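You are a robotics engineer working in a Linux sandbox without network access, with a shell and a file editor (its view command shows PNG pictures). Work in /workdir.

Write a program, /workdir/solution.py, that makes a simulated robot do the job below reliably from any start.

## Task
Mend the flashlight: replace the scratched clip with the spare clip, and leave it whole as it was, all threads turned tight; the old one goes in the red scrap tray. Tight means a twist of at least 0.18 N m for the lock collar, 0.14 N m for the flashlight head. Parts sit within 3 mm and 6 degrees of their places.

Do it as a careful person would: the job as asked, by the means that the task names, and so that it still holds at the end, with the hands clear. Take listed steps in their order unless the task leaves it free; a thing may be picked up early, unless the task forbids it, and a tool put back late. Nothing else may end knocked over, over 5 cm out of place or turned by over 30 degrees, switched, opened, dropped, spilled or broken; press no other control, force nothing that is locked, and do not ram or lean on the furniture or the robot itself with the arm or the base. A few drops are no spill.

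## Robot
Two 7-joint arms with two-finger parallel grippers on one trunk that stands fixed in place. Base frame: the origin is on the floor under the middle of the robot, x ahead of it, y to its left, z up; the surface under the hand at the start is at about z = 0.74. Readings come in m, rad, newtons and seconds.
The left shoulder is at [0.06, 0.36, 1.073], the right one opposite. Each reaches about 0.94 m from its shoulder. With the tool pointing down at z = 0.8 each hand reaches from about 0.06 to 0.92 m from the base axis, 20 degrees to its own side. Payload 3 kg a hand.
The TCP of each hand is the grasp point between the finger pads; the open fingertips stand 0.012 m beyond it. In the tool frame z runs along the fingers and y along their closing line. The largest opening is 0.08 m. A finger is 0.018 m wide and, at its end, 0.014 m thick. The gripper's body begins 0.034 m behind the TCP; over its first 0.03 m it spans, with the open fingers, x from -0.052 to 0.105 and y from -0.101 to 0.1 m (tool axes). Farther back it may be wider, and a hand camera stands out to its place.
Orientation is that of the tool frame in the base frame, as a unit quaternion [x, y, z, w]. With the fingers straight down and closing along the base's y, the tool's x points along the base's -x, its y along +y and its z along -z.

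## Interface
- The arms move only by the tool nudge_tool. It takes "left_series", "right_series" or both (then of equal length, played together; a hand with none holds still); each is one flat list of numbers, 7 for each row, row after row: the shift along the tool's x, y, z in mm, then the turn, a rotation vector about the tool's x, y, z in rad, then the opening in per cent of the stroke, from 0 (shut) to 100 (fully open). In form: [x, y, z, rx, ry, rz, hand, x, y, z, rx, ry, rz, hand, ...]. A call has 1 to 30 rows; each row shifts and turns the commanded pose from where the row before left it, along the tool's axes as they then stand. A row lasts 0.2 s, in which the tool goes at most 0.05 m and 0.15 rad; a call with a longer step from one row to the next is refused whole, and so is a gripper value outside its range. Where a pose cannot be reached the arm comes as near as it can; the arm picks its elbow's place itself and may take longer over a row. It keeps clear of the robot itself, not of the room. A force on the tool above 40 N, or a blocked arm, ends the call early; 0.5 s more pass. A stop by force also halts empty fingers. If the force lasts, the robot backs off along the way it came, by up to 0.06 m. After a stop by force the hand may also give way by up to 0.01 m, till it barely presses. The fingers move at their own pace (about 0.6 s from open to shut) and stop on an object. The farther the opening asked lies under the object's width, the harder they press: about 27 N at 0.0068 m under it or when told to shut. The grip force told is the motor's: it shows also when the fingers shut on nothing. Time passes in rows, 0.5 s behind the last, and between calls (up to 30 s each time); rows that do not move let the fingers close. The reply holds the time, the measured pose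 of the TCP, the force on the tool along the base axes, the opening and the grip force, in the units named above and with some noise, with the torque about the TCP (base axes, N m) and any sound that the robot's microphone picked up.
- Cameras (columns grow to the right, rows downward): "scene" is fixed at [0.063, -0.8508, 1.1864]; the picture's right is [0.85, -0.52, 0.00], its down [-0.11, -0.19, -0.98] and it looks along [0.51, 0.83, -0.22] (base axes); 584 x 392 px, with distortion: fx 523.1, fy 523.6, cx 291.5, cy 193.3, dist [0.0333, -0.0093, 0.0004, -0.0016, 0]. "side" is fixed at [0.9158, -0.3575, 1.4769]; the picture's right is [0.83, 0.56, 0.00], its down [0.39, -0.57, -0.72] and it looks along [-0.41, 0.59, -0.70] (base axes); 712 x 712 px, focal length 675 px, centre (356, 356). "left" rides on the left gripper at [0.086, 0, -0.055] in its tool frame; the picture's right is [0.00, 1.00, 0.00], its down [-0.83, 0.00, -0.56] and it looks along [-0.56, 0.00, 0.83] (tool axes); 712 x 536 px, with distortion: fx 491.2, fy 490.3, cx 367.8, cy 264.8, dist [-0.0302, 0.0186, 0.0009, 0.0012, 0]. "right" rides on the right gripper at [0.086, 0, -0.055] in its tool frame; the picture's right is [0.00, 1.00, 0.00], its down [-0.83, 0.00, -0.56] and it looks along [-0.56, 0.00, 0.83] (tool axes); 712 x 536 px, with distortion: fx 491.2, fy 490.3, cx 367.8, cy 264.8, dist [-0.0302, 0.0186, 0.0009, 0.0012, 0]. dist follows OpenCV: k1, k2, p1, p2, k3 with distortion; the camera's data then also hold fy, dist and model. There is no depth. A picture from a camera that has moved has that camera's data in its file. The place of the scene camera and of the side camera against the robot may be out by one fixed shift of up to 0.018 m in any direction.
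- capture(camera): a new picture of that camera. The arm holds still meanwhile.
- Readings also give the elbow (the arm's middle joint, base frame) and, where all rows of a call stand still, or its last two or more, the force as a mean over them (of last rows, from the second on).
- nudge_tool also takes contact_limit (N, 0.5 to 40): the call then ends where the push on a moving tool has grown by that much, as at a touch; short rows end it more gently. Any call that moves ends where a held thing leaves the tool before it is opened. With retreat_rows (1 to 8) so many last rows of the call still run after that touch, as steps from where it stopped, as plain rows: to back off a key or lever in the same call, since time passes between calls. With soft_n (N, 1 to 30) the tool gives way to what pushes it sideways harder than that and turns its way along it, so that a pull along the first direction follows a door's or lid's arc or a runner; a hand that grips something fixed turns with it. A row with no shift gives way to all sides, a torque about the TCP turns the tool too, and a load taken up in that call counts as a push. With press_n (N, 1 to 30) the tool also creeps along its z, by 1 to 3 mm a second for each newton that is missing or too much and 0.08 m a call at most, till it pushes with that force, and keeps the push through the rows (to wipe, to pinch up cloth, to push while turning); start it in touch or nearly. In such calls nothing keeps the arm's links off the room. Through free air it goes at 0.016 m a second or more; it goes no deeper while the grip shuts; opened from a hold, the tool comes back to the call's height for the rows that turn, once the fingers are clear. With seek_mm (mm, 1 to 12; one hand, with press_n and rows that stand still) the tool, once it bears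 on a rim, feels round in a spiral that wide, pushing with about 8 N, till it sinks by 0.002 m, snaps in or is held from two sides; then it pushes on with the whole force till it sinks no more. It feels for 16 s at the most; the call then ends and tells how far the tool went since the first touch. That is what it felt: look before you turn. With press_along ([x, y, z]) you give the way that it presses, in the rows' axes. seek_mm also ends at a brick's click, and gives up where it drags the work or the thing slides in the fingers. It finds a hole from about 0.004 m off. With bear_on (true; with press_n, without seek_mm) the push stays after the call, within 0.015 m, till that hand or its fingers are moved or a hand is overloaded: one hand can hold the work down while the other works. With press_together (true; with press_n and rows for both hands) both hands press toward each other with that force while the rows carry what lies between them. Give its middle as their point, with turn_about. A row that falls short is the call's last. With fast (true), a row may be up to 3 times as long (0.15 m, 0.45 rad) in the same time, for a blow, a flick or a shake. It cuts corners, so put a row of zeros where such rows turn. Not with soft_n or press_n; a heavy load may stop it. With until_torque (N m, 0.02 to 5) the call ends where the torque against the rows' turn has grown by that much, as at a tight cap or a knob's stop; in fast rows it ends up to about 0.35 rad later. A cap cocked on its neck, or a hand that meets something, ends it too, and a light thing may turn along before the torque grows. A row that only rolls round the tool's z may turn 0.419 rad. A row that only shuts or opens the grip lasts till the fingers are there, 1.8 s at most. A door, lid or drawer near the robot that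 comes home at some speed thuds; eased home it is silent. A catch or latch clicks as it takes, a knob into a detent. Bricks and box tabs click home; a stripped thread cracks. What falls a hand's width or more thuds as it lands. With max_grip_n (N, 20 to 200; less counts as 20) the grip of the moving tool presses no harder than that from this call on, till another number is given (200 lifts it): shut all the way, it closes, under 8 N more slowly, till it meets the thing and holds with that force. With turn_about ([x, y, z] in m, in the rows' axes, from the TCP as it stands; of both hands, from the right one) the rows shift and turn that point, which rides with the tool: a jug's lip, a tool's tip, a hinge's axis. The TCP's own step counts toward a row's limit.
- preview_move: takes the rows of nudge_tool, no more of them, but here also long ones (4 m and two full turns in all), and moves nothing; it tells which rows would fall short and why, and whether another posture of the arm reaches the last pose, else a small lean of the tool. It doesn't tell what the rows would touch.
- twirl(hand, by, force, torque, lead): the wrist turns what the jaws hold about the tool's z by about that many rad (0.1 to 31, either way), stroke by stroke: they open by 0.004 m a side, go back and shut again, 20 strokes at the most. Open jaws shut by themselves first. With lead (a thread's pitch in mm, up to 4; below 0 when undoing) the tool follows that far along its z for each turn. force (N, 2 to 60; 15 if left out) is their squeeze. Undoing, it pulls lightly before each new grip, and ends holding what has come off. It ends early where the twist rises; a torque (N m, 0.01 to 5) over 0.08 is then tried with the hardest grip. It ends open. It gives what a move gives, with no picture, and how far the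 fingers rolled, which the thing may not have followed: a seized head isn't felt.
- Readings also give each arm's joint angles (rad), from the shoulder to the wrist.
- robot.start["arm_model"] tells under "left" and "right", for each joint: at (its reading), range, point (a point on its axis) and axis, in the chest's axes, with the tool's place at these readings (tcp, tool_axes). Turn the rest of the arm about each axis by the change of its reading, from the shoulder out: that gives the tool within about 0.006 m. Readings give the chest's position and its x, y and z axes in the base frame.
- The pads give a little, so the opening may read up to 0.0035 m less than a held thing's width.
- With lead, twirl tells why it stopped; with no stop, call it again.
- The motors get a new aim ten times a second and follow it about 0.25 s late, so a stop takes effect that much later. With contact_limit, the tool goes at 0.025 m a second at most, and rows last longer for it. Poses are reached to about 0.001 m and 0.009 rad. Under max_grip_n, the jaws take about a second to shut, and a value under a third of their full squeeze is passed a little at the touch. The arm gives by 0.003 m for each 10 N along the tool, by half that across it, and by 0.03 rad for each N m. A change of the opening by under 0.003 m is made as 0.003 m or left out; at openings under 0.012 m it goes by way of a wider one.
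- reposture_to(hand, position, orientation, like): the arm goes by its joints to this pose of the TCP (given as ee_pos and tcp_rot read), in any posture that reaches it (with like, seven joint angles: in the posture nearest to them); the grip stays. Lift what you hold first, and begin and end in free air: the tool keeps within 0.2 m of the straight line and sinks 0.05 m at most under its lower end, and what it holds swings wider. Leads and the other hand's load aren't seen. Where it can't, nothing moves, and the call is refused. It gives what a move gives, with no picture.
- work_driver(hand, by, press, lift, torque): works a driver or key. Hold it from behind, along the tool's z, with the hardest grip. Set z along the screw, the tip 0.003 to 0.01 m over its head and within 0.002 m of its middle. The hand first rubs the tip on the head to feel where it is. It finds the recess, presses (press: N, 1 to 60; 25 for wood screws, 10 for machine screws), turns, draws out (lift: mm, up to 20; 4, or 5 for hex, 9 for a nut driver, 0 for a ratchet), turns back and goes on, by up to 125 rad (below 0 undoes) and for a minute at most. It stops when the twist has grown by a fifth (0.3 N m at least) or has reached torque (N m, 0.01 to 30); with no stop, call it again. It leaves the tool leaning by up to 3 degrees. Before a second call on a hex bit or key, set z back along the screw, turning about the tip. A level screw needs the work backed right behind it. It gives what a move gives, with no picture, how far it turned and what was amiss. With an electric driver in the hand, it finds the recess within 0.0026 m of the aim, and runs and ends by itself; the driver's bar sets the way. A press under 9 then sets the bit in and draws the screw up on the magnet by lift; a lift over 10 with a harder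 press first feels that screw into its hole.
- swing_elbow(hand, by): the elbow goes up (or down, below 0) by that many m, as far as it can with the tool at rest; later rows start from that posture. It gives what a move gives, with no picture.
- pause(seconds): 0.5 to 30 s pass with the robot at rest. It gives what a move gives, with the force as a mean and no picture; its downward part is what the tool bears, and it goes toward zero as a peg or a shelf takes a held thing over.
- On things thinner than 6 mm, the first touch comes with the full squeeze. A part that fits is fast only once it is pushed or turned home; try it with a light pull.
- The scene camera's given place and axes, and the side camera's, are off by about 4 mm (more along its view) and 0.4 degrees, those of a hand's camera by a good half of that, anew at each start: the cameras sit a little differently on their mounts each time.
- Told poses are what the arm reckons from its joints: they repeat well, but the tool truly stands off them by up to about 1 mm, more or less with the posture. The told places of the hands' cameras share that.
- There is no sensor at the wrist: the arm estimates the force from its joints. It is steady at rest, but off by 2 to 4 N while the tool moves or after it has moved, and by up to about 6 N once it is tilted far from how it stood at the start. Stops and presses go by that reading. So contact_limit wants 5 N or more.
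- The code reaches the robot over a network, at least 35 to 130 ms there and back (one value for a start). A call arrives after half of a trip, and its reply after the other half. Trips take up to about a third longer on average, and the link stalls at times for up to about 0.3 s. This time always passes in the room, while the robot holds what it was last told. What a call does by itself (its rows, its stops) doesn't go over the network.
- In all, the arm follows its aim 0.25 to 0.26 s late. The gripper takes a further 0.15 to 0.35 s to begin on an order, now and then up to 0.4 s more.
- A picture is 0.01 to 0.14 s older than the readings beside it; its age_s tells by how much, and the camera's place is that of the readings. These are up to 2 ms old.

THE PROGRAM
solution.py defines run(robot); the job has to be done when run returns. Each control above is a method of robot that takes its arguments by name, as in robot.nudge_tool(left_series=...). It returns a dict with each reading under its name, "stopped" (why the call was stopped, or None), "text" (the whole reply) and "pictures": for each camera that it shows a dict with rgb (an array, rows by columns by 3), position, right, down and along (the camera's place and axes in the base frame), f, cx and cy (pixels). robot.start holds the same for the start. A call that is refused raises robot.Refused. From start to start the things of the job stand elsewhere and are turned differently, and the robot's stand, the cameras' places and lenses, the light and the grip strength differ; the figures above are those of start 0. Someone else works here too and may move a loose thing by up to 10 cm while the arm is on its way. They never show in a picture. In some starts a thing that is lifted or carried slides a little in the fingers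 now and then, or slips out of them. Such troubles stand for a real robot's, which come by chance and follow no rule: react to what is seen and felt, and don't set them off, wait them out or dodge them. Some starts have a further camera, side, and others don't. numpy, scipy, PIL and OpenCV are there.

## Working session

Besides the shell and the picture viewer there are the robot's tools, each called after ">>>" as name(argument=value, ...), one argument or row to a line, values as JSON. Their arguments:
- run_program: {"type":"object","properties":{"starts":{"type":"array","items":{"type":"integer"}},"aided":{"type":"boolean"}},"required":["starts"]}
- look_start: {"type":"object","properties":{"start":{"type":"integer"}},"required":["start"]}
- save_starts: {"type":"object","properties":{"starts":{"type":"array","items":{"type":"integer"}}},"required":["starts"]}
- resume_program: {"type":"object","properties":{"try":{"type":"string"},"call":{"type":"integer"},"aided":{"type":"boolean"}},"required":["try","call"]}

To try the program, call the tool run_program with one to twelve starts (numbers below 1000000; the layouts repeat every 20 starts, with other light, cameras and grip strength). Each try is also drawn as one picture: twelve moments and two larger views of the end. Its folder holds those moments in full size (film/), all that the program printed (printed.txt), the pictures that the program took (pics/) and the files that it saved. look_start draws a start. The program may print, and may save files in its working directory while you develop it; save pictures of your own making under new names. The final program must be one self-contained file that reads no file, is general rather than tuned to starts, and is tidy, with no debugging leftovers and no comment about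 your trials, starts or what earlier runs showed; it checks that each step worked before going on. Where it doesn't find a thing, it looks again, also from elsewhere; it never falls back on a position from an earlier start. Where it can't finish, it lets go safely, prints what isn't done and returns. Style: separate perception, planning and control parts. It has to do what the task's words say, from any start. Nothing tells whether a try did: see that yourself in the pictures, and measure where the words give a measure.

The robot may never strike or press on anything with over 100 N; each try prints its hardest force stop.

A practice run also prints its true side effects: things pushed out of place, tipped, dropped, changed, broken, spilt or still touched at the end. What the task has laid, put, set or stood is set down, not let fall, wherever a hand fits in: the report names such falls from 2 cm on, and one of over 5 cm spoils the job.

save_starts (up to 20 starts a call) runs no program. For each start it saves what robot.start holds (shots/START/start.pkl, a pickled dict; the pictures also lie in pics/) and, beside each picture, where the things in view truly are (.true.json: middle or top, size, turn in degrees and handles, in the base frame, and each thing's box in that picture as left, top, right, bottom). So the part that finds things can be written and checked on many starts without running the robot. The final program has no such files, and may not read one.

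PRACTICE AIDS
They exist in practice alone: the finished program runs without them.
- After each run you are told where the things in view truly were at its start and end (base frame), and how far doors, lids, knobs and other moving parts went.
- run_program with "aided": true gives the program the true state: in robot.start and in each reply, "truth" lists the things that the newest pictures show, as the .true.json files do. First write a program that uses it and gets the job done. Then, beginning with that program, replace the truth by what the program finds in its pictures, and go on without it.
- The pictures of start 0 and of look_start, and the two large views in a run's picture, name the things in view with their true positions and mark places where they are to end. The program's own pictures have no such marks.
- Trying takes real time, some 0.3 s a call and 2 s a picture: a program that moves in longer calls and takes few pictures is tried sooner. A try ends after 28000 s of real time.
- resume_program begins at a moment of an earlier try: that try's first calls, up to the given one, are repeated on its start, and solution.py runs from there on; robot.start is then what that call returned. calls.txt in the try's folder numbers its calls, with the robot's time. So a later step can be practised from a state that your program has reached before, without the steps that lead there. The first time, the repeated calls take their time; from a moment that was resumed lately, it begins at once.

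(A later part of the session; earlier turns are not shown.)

```bash
cd /workdir; mkdir -p tools view; cat > tools/summ.py <<'E'
import json,glob,pickle
import numpy as np
for s in range(20):
    T={}
    for f in glob.glob(f'shots/{s}/pics/*.true.json'):
        for t in json.load(open(f))['things']: T[t['name']]=t
    st=pickle.load(open(f'shots/{s}/start.pkl','rb'))
    print('== ',s, st['left_ee_pos'], st['right_ee_pos'], st['chest position'], list(st['pictures']))
    for n,t in sorted(T.items()):
        print('   %-20s'%n, t.get('centre',t.get('top')), t['size'], t['yaw'], t.get('foot_top_z'))
E
python3 tools/summ.py
```

```text
==  0 [0.4972, 0.3832, 1.1552] [0.5254, -0.1223, 1.0612] [-0.0, -0.0001, 1.0729] ['scene', 'right', 'left', 'side']
   clip peg             [0.733, 0.041, 0.781] [0.06, 0.06, 0.083] -112.0 [0.74, 0.823]
   flashlight barrel    [0.705, 0.17, 0.809] [0.03, 0.03, 0.126] -90.0 [0.746, 0.872]
   flashlight head      [0.705, 0.17, 0.887] [0.041, 0.039, 0.027] -90.0 [0.874, 0.901]
   grip ring            [0.705, 0.17, 0.853] [0.043, 0.041, 0.008] -90.0 [0.849, 0.857]
   lamp module          [0.705, 0.17, 0.879] [0.03, 0.03, 0.03] -90.0 [0.864, 0.894]
   lanyard ring         [0.705, 0.165, 0.86] [0.045, 0.033, 0.006] -90.0 [0.857, 0.863]
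   lock collar          [0.705, 0.17, 0.871] [0.036, 0.034, 0.017] -90.0 [0.863, 0.88]
   plinth               [0.83, -0.225, 0.754] [0.036, 0.036, 0.028] -97.0 [0.74, 0.768]
   red scrap tray       [0.61, 0.02, 0.744] [0.104, 0.084] -90.0 None
   scrap tray           [0.61, 0.02, 0.752] [0.11, 0.09, 0.025] -90.0 [0.74, 0.765]
   scratched clip       [0.703, 0.17, 0.819] [0.035, 0.037, 0.06] -90.0 [0.789, 0.849]
   spare clip           [0.731, 0.042, 0.79] [0.035, 0.037, 0.06] -112.0 [0.76, 0.82]
==  1 [0.5586, 0.2607, 1.1171] [0.6238, -0.2564, 1.0562] [0.0002, 0.0001, 1.0728] ['scene', 'right', 'left', 'side']
   clip peg             [0.776, -0.141, 0.781] [0.06, 0.06, 0.083] -107.0 [0.74, 0.823]
   flashlight barrel    [0.755, 0.07, 0.809] [0.03, 0.03, 0.126] -90.0 [0.746, 0.872]
   flashlight head      [0.755, 0.07, 0.887] [0.041, 0.039, 0.027] -90.0 [0.874, 0.901]
   grip ring            [0.755, 0.07, 0.853] [0.043, 0.041, 0.008] -90.0 [0.849, 0.857]
   lamp module          [0.755, 0.07, 0.879] [0.03, 0.03, 0.03] -90.0 [0.864, 0.894]
   lanyard ring         [0.755, 0.065, 0.86] [0.045, 0.033, 0.006] -90.0 [0.857, 0.863]
   lock collar          [0.755, 0.07, 0.871] [0.036, 0.034, 0.017] -90.0 [0.863, 0.88]
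   plinth               [0.865, -0.395, 0.754] [0.036, 0.036, 0.028] -86.0 [0.74, 0.768]
   red scrap tray       [0.682, -0.031, 0.744] [0.104, 0.084] 169.0 None
   scrap tray           [0.682, -0.031, 0.752] [0.11, 0.09, 0.025] 169.0 [0.74, 0.765]
   scratched clip       [0.753, 0.07, 0.819] [0.035, 0.037, 0.06] -90.0 [0.789, 0.849]
   short ruler          [0.857, -0.485, 0.826] [0.028, 0.003, 0.165] -90.0 [0.744, 0.909]
   spare clip           [0.774, -0.141, 0.79] [0.035, 0.037, 0.06] -107.0 [0.76, 0.82]
==  2 [0.5076, 0.2893, 1.1523] [0.5491, -0.142, 1.0741] [0.0, 0.0001, 1.073] ['scene', 'right', 'left', 'side']
   flashlight barrel    [0.755, 0.17, 0.809] [0.03, 0.03, 0.126] -90.0 [0.746, 0.872]
   flashlight head      [0.755, 0.17, 0.887] [0.041, 0.039, 0.027] -90.0 [0.874, 0.901]
   grip ring            [0.755, 0.17, 0.853] [0.043, 0.041, 0.008] -90.0 [0.849, 0.857]
   lamp module          [0.755, 0.17, 0.879] [0.03, 0.03, 0.03] -90.0 [0.864, 0.894]
   lanyard ring         [0.755, 0.165, 0.86] [0.045, 0.033, 0.006] -90.0 [0.857, 0.863]
   lock collar          [0.755, 0.17, 0.871] [0.036, 0.034, 0.017] -90.0 [0.863, 0.88]
   red scrap tray       [0.66, 0.02, 0.744] [0.104, 0.084] -90.0 None
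   scrap tray           [0.66, 0.02, 0.752] [0.11, 0.09, 0.025] -90.0 [0.74, 0.765]
   scratched clip       [0.753, 0.17, 0.819] [0.035, 0.037, 0.06] -90.0 [0.789, 0.849]
   spare clip           [0.803, 0.076, 0.79] [0.035, 0.037, 0.06] -104.0 [0.76, 0.82]
==  3 [0.5751, 0.3269, 1.1517] [0.5051, -0.1352, 1.0584] [-0.0002, 0.0001, 1.073] ['scene', 'right', 'left', 'side']
   clip peg             [0.775, -0.165, 0.781] [0.06, 0.06, 0.083] -66.0 [0.74, 0.823]
   flashlight barrel    [0.755, 0.07, 0.809] [0.03, 0.03, 0.126] -90.0 [0.746, 0.872]
   flashlight head      [0.755, 0.07, 0.887] [0.041, 0.039, 0.027] -90.0 [0.874, 0.901]
   grip ring            [0.755, 0.07, 0.853] [0.043, 0.041, 0.008] -90.0 [0.849, 0.857]
   lamp module          [0.755, 0.07, 0.879] [0.03, 0.03, 0.03] -90.0 [0.864, 0.894]
   lanyard ring         [0.755, 0.065, 0.86] [0.045, 0.033, 0.006] -90.0 [0.857, 0.863]
   lock collar          [0.755, 0.07, 0.871] [0.036, 0.034, 0.017] -90.0 [0.863, 0.88]
   red scrap tray       [0.66, -0.08, 0.744] [0.104, 0.084] -90.0 None
   scrap tray           [0.66, -0.08, 0.752] [0.11, 0.09, 0.025] -90.0 [0.74, 0.765]
   scratched clip       [0.753, 0.07, 0.819] [0.035, 0.037, 0.06] -90.0 [0.789, 0.849]
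   spare clip           [0.773, -0.165, 0.79] [0.035, 0.037, 0.06] -66.0 [0.76, 0.82]
==  4 [0.611, 0.2872, 1.0869] [0.5335, -0.2451, 1.1571] [0.0001, -0.0001, 1.0729] ['scene', 'right', 'left', 'side']
   flashlight barrel    [0.755, -0.03, 0.809] [0.03, 0.03, 0.126] -90.0 [0.746, 0.872]
   flashlight head      [0.755, -0.03, 0.887] [0.041, 0.039, 0.027] -90.0 [0.874, 0.901]
   grip ring            [0.755, -0.03, 0.853] [0.043, 0.041, 0.008] -90.0 [0.849, 0.857]
   lamp module          [0.755, -0.03, 0.879] [0.03, 0.03, 0.03] -90.0 [0.864, 0.894]
   lanyard ring         [0.755, -0.035, 0.86] [0.045, 0.033, 0.006] -90.0 [0.857, 0.863]
   lock collar          [0.755, -0.03, 0.871] [0.036, 0.034, 0.017] -90.0 [0.863, 0.88]
   red scrap tray       [0.655, -0.017, 0.744] [0.104, 0.084] -20.0 None
   scratched clip       [0.753, -0.03, 0.819] [0.035, 0.037, 0.06] -90.0 [0.789, 0.849]
   spare clip           [0.819, -0.199, 0.79] [0.035, 0.037, 0.06] -83.0 [0.76, 0.82]
==  5 [0.6077, 0.2291, 1.0564] [0.5255, -0.2388, 1.1194] [-0.0, -0.0001, 1.073] ['scene', 'right', 'left', 'side']
   flashlight barrel    [0.755, 0.02, 0.809] [0.03, 0.03, 0.126] -90.0 [0.746, 0.872]
   flashlight head      [0.755, 0.02, 0.887] [0.041, 0.039, 0.027] -90.0 [0.874, 0.901]
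   grip ring            [0.755, 0.02, 0.853] [0.043, 0.041, 0.008] -90.0 [0.849, 0.857]
   lamp module          [0.755, 0.02, 0.879] [0.03, 0.03, 0.03] -90.0 [0.864, 0.894]
   lanyard ring         [0.755, 0.015, 0.86] [0.045, 0.033, 0.006] -90.0 [0.857, 0.863]
   lock collar          [0.755, 0.02, 0.871] [0.036, 0.034, 0.017] -90.0 [0.863, 0.88]
   red scrap tray       [0.677, -0.073, 0.744] [0.104, 0.084] 78.0 None
   scrap tray           [0.677, -0.073, 0.752] [0.11, 0.09, 0.025] 78.0 [0.74, 0.765]
   scratched clip       [0.753, 0.02, 0.819] [0.035, 0.037, 0.06] -90.0 [0.789, 0.849]
   spare clip           [0.805, -0.084, 0.79] [0.035, 0.037, 0.06] -65.0 [0.76, 0.82]
==  6 [0.5218, 0.2198, 1.1427] [0.4963, -0.1433, 1.1015] [-0.0001, 0.0, 1.073] ['scene', 'right', 'left', 'side']
   clip peg             [0.55, -0.112, 0.781] [0.06, 0.06, 0.083] -67.0 [0.74, 0.823]
   flashlight barrel    [0.605, 0.02, 0.809] [0.03, 0.03, 0.126] -90.0 [0.746, 0.872]
   flashlight head      [0.605, 0.02, 0.887] [0.041, 0.039, 0.027] -90.0 [0.874, 0.901]
   grip ring            [0.605, 0.02, 0.853] [0.043, 0.041, 0.008] -90.0 [0.849, 0.857]
   lamp module          [0.605, 0.02, 0.879] [0.03, 0.03, 0.03] -90.0 [0.864, 0.894]
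   lanyard ring         [0.605, 0.015, 0.86] [0.045, 0.033, 0.006] -90.0 [0.857, 0.863]
   lock collar          [0.605, 0.02, 0.871] [0.036, 0.034, 0.017] -90.0 [0.863, 0.88]
   red scrap tray       [0.691, -0.005, 0.744] [0.104, 0.084] 100.0 None
   scrap tray           [0.691, -0.005, 0.752] [0.11, 0.09, 0.025] 100.0 [0.74, 0.765]
   scratched clip       [0.603, 0.02, 0.819] [0.035, 0.037, 0.06] -90.0 [0.789, 0.849]
   spare clip           [0.548, -0.113, 0.79] [0.035, 0.037, 0.06] -67.0 [0.76, 0.82]
==  7 [0.578, 0.3356, 1.094] [0.5929, -0.1959, 1.1358] [0.0001, -0.0001, 1.0728] ['scene', 'right', 'left', 'side']
   clip peg             [0.8, -0.049, 0.781] [0.06, 0.06, 0.083] -82.0 [0.74, 0.823]
   flashlight barrel    [0.755, 0.12, 0.809] [0.03, 0.03, 0.126] -90.0 [0.746, 0.872]
   flashlight head      [0.755, 0.12, 0.887] [0.041, 0.039, 0.027] -90.0 [0.874, 0.901]
   grip ring            [0.755, 0.12, 0.853] [0.043, 0.041, 0.008] -90.0 [0.849, 0.857]
   lamp module          [0.755, 0.12, 0.879] [0.03, 0.03, 0.03] -90.0 [0.864, 0.894]
   lanyard ring         [0.755, 0.115, 0.86] [0.045, 0.033, 0.006] -90.0 [0.857, 0.863]
   lock collar          [0.755, 0.12, 0.871] [0.036, 0.034, 0.017] -90.0 [0.863, 0.88]
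   red scrap tray       [0.66, -0.03, 0.744] [0.104, 0.084] -90.0 None
   scrap tray           [0.66, -0.03, 0.752] [0.11, 0.09, 0.025] -90.0 [0.74, 0.765]
   scratched clip       [0.753, 0.12, 0.819] [0.035, 0.037, 0.06] -90.0 [0.789, 0.849]
   spare clip           [0.798, -0.049, 0.79] [0.035, 0.037, 0.06] -82.0 [0.76, 0.82]
==  8 [0.6029, 0.3189, 1.0919] [0.5812, -0.2538, 1.1028] [-0.0001, -0.0, 1.0727] ['scene', 'right', 'left', 'side']
   clip peg             [0.798, -0.179, 0.781] [0.06, 0.06, 0.083] -120.0 [0.74, 0.823]
   flashlight barrel    [0.755, 0.02, 0.809] [0.03, 0.03, 0.126] -90.0 [0.746, 0.872]
   flashlight head      [0.755, 0.02, 0.887] [0.041, 0.039, 0.027] -90.0 [0.874, 0.901]
   grip ring            [0.755, 0.02, 0.853] [0.043, 0.041, 0.008] -90.0 [0.849, 0.857]
   lamp module          [0.755, 0.02, 0.879] [0.03, 0.03, 0.03] -90.0 [0.864, 0.894]
   lanyard ring         [0.755, 0.015, 0.86] [0.045, 0.033, 0.006] -90.0 [0.857, 0.863]
   lock collar          [0.755, 0.02, 0.871] [0.036, 0.034, 0.017] -90.0 [0.863, 0.88]
   red scrap tray       [0.66, -0.13, 0.744] [0.104, 0.084] -90.0 None
   scrap tray           [0.66, -0.13, 0.752] [0.11, 0.09, 0.025] -90.0 [0.74, 0.765]
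   scratched clip       [0.753, 0.02, 0.819] [0.035, 0.037, 0.06] -90.0 [0.789, 0.849]
   spare clip           [0.796, -0.178, 0.79] [0.035, 0.037, 0.06] -120.0 [0.76, 0.82]
==  9 [0.4442, 0.3164, 1.1439] [0.4073, -0.0517, 1.1134] [0.0, 0.0001, 1.0731] ['scene', 'right', 'left', 'side']
   flashlight barrel    [0.755, 0.17, 0.809] [0.03, 0.03, 0.126] -90.0 [0.746, 0.872]
   flashlight head      [0.755, 0.17, 0.887] [0.041, 0.039, 0.027] -90.0 [0.874, 0.901]
   grip ring            [0.755, 0.17, 0.853] [0.043, 0.041, 0.008] -90.0 [0.849, 0.857]
   lamp module          [0.755, 0.17, 0.879] [0.03, 0.03, 0.03] -90.0 [0.864, 0.894]
   lanyard ring         [0.755, 0.165, 0.86] [0.045, 0.033, 0.006] -90.0 [0.857, 0.863]
   lock collar          [0.755, 0.17, 0.871] [0.036, 0.034, 0.017] -90.0 [0.863, 0.88]
   red scrap tray       [0.66, 0.02, 0.744] [0.104, 0.084] -90.0 None
   scratched clip       [0.753, 0.17, 0.819] [0.035, 0.037, 0.06] -90.0 [0.789, 0.849]
   spare clip           [0.836, 0.057, 0.79] [0.035, 0.037, 0.06] -127.0 [0.76, 0.82]
==  10 [0.4807, 0.2739, 1.1066] [0.63, -0.2838, 1.097] [0.0001, 0.0, 1.0731] ['scene', 'right', 'left', 'side']
   clip peg             [0.812, -0.082, 0.781] [0.06, 0.06, 0.083] -103.0 [0.74, 0.823]
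   flashlight barrel    [0.755, 0.07, 0.809] [0.03, 0.03, 0.126] -90.0 [0.746, 0.872]
   flashlight head      [0.755, 0.07, 0.887] [0.041, 0.039, 0.027] -90.0 [0.874, 0.901]
   grip ring            [0.755, 0.07, 0.853] [0.043, 0.041, 0.008] -90.0 [0.849, 0.857]
   lamp module          [0.755, 0.07, 0.879] [0.03, 0.03, 0.03] -90.0 [0.864, 0.894]
   lanyard ring         [0.755, 0.065, 0.86] [0.045, 0.033, 0.006] -90.0 [0.857, 0.863]
   lock collar          [0.755, 0.07, 0.871] [0.036, 0.034, 0.017] -90.0 [0.863, 0.88]
   plinth               [0.865, -0.395, 0.754] [0.036, 0.036, 0.028] -86.0 [0.74, 0.768]
   red scrap tray       [0.66, -0.08, 0.744] [0.104, 0.084] -90.0 None
   scrap tray           [0.66, -0.08, 0.752] [0.11, 0.09, 0.025] -90.0 [0.74, 0.765]
   scratched clip       [0.753, 0.07, 0.819] [0.035, 0.037, 0.06] -90.0 [0.789, 0.849]
   short ruler          [0.857, -0.485, 0.826] [0.028, 0.003, 0.165] -90.0 [0.744, 0.909]
   spare clip           [0.81, -0.082, 0.79] [0.035, 0.037, 0.06] -103.0 [0.76, 0.82]
==  11 [0.4661, 0.3075, 1.1117] [0.5026, -0.1216, 1.0582] [0.0001, 0.0, 1.0731] ['scene', 'right', 'left', 'side']
   clip peg             [0.789, -0.03, 0.781] [0.06, 0.06, 0.083] -89.0 [0.74, 0.823]
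   flashlight barrel    [0.705, 0.12, 0.809] [0.03, 0.03, 0.126] -90.0 [0.746, 0.872]
   flashlight head      [0.705, 0.12, 0.887] [0.041, 0.039, 0.027] -90.0 [0.874, 0.901]
   grip ring            [0.705, 0.12, 0.853] [0.043, 0.041, 0.008] -90.0 [0.849, 0.857]
   lamp module          [0.705, 0.12, 0.879] [0.03, 0.03, 0.03] -90.0 [0.864, 0.894]
   lanyard ring         [0.705, 0.115, 0.86] [0.045, 0.033, 0.006] -90.0 [0.857, 0.863]
   lock collar          [0.705, 0.12, 0.871] [0.036, 0.034, 0.017] -90.0 [0.863, 0.88]
   red scrap tray       [0.598, 0.119, 0.744] [0.104, 0.084] -151.0 None
   scrap tray           [0.598, 0.119, 0.752] [0.11, 0.09, 0.025] -151.0 [0.74, 0.765]
   scratched clip       [0.703, 0.12, 0.819] [0.035, 0.037, 0.06] -90.0 [0.789, 0.849]
   spare clip           [0.787, -0.03, 0.79] [0.035, 0.037, 0.06] -89.0 [0.76, 0.82]
==  12 [0.5547, 0.2794, 1.0523] [0.4895, -0.2385, 1.1238] [0.0001, -0.0001, 1.0729] ['scene', 'right', 'left', 'side']
   flashlight barrel    [0.655, 0.02, 0.809] [0.03, 0.03, 0.126] -90.0 [0.746, 0.872]
   flashlight head      [0.655, 0.02, 0.887] [0.041, 0.039, 0.027] -90.0 [0.874, 0.901]
   grip ring            [0.655, 0.02, 0.853] [0.043, 0.041, 0.008] -90.0 [0.849, 0.857]
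   lamp module          [0.655, 0.02, 0.879] [0.03, 0.03, 0.03] -90.0 [0.864, 0.894]
   lanyard ring         [0.655, 0.015, 0.86] [0.045, 0.033, 0.006] -90.0 [0.857, 0.863]
   lock collar          [0.655, 0.02, 0.871] [0.036, 0.034, 0.017] -90.0 [0.863, 0.88]
   red scrap tray       [0.611, -0.13, 0.744] [0.104, 0.084] -8.0 None
   scrap tray           [0.611, -0.13, 0.752] [0.11, 0.09, 0.025] -8.0 [0.74, 0.765]
   scratched clip       [0.653, 0.02, 0.819] [0.035, 0.037, 0.06] -90.0 [0.789, 0.849]
   spare clip           [0.72, -0.044, 0.79] [0.035, 0.037, 0.06] -99.0 [0.76, 0.82]
==  13 [0.5979, 0.3155, 1.0754] [0.5248, -0.2428, 1.0781] [0.0001, 0.0, 1.0732] ['scene', 'right', 'left', 'side']
   flashlight barrel    [0.755, 0.02, 0.809] [0.03, 0.03, 0.126] -90.0 [0.746, 0.872]
   flashlight head      [0.755, 0.02, 0.887] [0.041, 0.039, 0.027] -90.0 [0.874, 0.901]
   grip ring            [0.755, 0.02, 0.853] [0.043, 0.041, 0.008] -90.0 [0.849, 0.857]
   lamp module          [0.755, 0.02, 0.879] [0.03, 0.03, 0.03] -90.0 [0.864, 0.894]
   lanyard ring         [0.755, 0.015, 0.86] [0.045, 0.033, 0.006] -90.0 [0.857, 0.863]
   lock collar          [0.755, 0.02, 0.871] [0.036, 0.034, 0.017] -90.0 [0.863, 0.88]
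   red scrap tray       [0.716, -0.144, 0.744] [0.104, 0.084] -99.0 None
   scrap tray           [0.716, -0.144, 0.752] [0.11, 0.09, 0.025] -99.0 [0.74, 0.765]
   scratched clip       [0.753, 0.02, 0.819] [0.035, 0.037, 0.06] -90.0 [0.789, 0.849]
   spare clip           [0.861, -0.119, 0.79] [0.035, 0.037, 0.06] -127.0 [0.76, 0.82]
==  14 [0.6179, 0.3213, 1.1199] [0.5294, -0.1542, 1.1599] [-0.0001, 0.0001, 1.0728] ['scene', 'right', 'left', 'side']
   clip peg             [0.709, -0.156, 0.781] [0.06, 0.06, 0.083] -96.0 [0.74, 0.823]
   flashlight barrel    [0.755, 0.07, 0.809] [0.03, 0.03, 0.126] -90.0 [0.746, 0.872]
   flashlight head      [0.755, 0.07, 0.887] [0.041, 0.039, 0.027] -90.0 [0.874, 0.901]
   grip ring            [0.755, 0.07, 0.853] [0.043, 0.041, 0.008] -90.0 [0.849, 0.857]
   lamp module          [0.755, 0.07, 0.879] [0.03, 0.03, 0.03] -90.0 [0.864, 0.894]
   lanyard ring         [0.755, 0.065, 0.86] [0.045, 0.033, 0.006] -90.0 [0.857, 0.863]
   lock collar          [0.755, 0.07, 0.871] [0.036, 0.034, 0.017] -90.0 [0.863, 0.88]
   red scrap tray       [0.681, -0.028, 0.744] [0.104, 0.084] -126.0 None
   scratched clip       [0.753, 0.07, 0.819] [0.035, 0.037, 0.06] -90.0 [0.789, 0.849]
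   spare clip           [0.707, -0.156, 0.79] [0.035, 0.037, 0.06] -96.0 [0.76, 0.82]
==  15 [0.598, 0.3057, 1.0922] [0.5179, -0.1823, 1.0537] [-0.0002, -0.0001, 1.073] ['scene', 'right', 'left', 'side']
   clip peg             [0.795, -0.057, 0.781] [0.06, 0.06, 0.083] -51.0 [0.74, 0.823]
   flashlight barrel    [0.755, 0.07, 0.809] [0.03, 0.03, 0.126] -90.0 [0.746, 0.872]
   flashlight head      [0.755, 0.07, 0.887] [0.041, 0.039, 0.027] -90.0 [0.874, 0.901]
   grip ring            [0.755, 0.07, 0.853] [0.043, 0.041, 0.008] -90.0 [0.849, 0.857]
   lamp module          [0.755, 0.07, 0.879] [0.03, 0.03, 0.03] -90.0 [0.864, 0.894]
   lanyard ring         [0.755, 0.065, 0.86] [0.045, 0.033, 0.006] -90.0 [0.857, 0.863]
   lock collar          [0.755, 0.07, 0.871] [0.036, 0.034, 0.017] -90.0 [0.863, 0.88]
   red scrap tray       [0.686, -0.044, 0.744] [0.104, 0.084] -92.0 None
   scrap tray           [0.686, -0.044, 0.752] [0.11, 0.09, 0.025] -92.0 [0.74, 0.765]
   scratched clip       [0.753, 0.07, 0.819] [0.035, 0.037, 0.06] -90.0 [0.789, 0.849]
   spare clip           [0.794, -0.058, 0.79] [0.035, 0.037, 0.06] -51.0 [0.76, 0.82]
==  16 [0.5252, 0.3027, 1.1483] [0.5447, -0.1795, 1.0678] [-0.0, 0.0, 1.0728] ['scene', 'right', 'left', 'side']
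   clip peg             [0.761, -0.143, 0.781] [0.06, 0.06, 0.083] -75.0 [0.74, 0.823]
   flashlight barrel    [0.755, 0.07, 0.809] [0.03, 0.03, 0.126] -90.0 [0.746, 0.872]
   flashlight head      [0.755, 0.07, 0.887] [0.041, 0.039, 0.027] -90.0 [0.874, 0.901]
   grip ring            [0.755, 0.07, 0.853] [0.043, 0.041, 0.008] -90.0 [0.849, 0.857]
   lamp module          [0.755, 0.07, 0.879] [0.03, 0.03, 0.03] -90.0 [0.864, 0.894]
   lanyard ring         [0.755, 0.065, 0.86] [0.045, 0.033, 0.006] -90.0 [0.857, 0.863]
   lock collar          [0.755, 0.07, 0.871] [0.036, 0.034, 0.017] -90.0 [0.863, 0.88]
   red scrap tray       [0.66, -0.08, 0.744] [0.104, 0.084] -90.0 None
   scrap tray           [0.66, -0.08, 0.752] [0.11, 0.09, 0.025] -90.0 [0.74, 0.765]
   scratched clip       [0.753, 0.07, 0.819] [0.035, 0.037, 0.06] -90.0 [0.789, 0.849]
   spare clip           [0.759, -0.143, 0.79] [0.035, 0.037, 0.06] -75.0 [0.76, 0.82]
==  17 [0.5775, 0.2677, 1.1233] [0.5367, -0.2598, 1.1056] [0.0001, -0.0, 1.0727] ['scene', 'right', 'left', 'side']
   clip peg             [0.772, -0.19, 0.781] [0.06, 0.06, 0.083] -108.0 [0.74, 0.823]
   flashlight barrel    [0.705, -0.03, 0.809] [0.03, 0.03, 0.126] -90.0 [0.746, 0.872]
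   flashlight head      [0.705, -0.03, 0.887] [0.041, 0.039, 0.027] -90.0 [0.874, 0.901]
   grip ring            [0.705, -0.03, 0.853] [0.043, 0.041, 0.008] -90.0 [0.849, 0.857]
   lamp module          [0.705, -0.03, 0.879] [0.03, 0.03, 0.03] -90.0 [0.864, 0.894]
   lanyard ring         [0.705, -0.035, 0.86] [0.045, 0.033, 0.006] -90.0 [0.857, 0.863]
   lock collar          [0.705, -0.03, 0.871] [0.036, 0.034, 0.017] -90.0 [0.863, 0.88]
   red scrap tray       [0.791, 0.016, 0.744] [0.104, 0.084] 105.0 None
   scratched clip       [0.703, -0.03, 0.819] [0.035, 0.037, 0.06] -90.0 [0.789, 0.849]
   spare clip           [0.77, -0.19, 0.79] [0.035, 0.037, 0.06] -108.0 [0.76, 0.82]
==  18 [0.4938, 0.2814, 1.1569] [0.5854, -0.1854, 1.1063] [0.0001, 0.0002, 1.073] ['scene', 'right', 'left', 'side']
   clip peg             [0.835, -0.059, 0.781] [0.06, 0.06, 0.083] -127.0 [0.74, 0.823]
   flashlight barrel    [0.755, 0.07, 0.809] [0.03, 0.03, 0.126] -90.0 [0.746, 0.872]
   flashlight head      [0.755, 0.07, 0.887] [0.041, 0.039, 0.027] -90.0 [0.874, 0.901]
   grip ring            [0.755, 0.07, 0.853] [0.043, 0.041, 0.008] -90.0 [0.849, 0.857]
   lamp module          [0.755, 0.07, 0.879] [0.03, 0.03, 0.03] -90.0 [0.864, 0.894]
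   lanyard ring         [0.755, 0.065, 0.86] [0.045, 0.033, 0.006] -90.0 [0.857, 0.863]
   lock collar          [0.755, 0.07, 0.871] [0.036, 0.034, 0.017] -90.0 [0.863, 0.88]
   red scrap tray       [0.66, -0.08, 0.744] [0.104, 0.084] -90.0 None
   scrap tray           [0.66, -0.08, 0.752] [0.11, 0.09, 0.025] -90.0 [0.74, 0.765]
   scratched clip       [0.753, 0.07, 0.819] [0.035, 0.037, 0.06] -90.0 [0.789, 0.849]
   spare clip           [0.833, -0.058, 0.79] [0.035, 0.037, 0.06] -127.0 [0.76, 0.82]
==  19 [0.6133, 0.227, 1.1196] [0.4932, -0.1536, 1.0844] [-0.0001, -0.0001, 1.0729] ['scene', 'right', 'left', 'side']
   clip peg             [0.737, -0.118, 0.781] [0.06, 0.06, 0.083] -123.0 [0.74, 0.823]
   flashlight barrel    [0.755, 0.02, 0.809] [0.03, 0.03, 0.126] -90.0 [0.746, 0.872]
   flashlight head      [0.755, 0.02, 0.887] [0.041, 0.039, 0.027] -90.0 [0.874, 0.901]
   grip ring            [0.755, 0.02, 0.853] [0.043, 0.041, 0.008] -90.0 [0.849, 0.857]
   lamp module          [0.755, 0.02, 0.879] [0.03, 0.03, 0.03] -90.0 [0.864, 0.894]
   lanyard ring         [0.755, 0.015, 0.86] [0.045, 0.033, 0.006] -90.0 [0.857, 0.863]
   lock collar          [0.755, 0.02, 0.871] [0.036, 0.034, 0.017] -90.0 [0.863, 0.88]
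   red scrap tray       [0.656, 0.045, 0.744] [0.104, 0.084] -1.0 None
   scrap tray           [0.656, 0.045, 0.752] [0.11, 0.09, 0.025] -1.0 [0.74, 0.765]
   scratched clip       [0.753, 0.02, 0.819] [0.035, 0.037, 0.06] -90.0 [0.789, 0.849]
   spare clip           [0.736, -0.117, 0.79] [0.035, 0.037, 0.06] -123.0 [0.76, 0.82]
```

```bash
cd /workdir; python3 -c "
import cv2,numpy as np
for cam in ['side','scene','left','right']:
    ims=[cv2.imread(f'shots/{s}/pics/000_{cam}.png') for s in range(20)]
    ims=[cv2.resize(i,(480,int(480*ims[0].shape[0]/ims[0].shape[1])),interpolation=cv2.INTER_AREA) for i in ims]
    for k,i in enumerate(ims): cv2.putText(i,str(k),(5,25),0,0.9,(0,255,255),2)
    cv2.imwrite(f'view/all_{cam}.png',np.vstack([np.hstack(ims[r*4:r*4+4]) for r in range(5)]))
"
```

```text
(no output)
```

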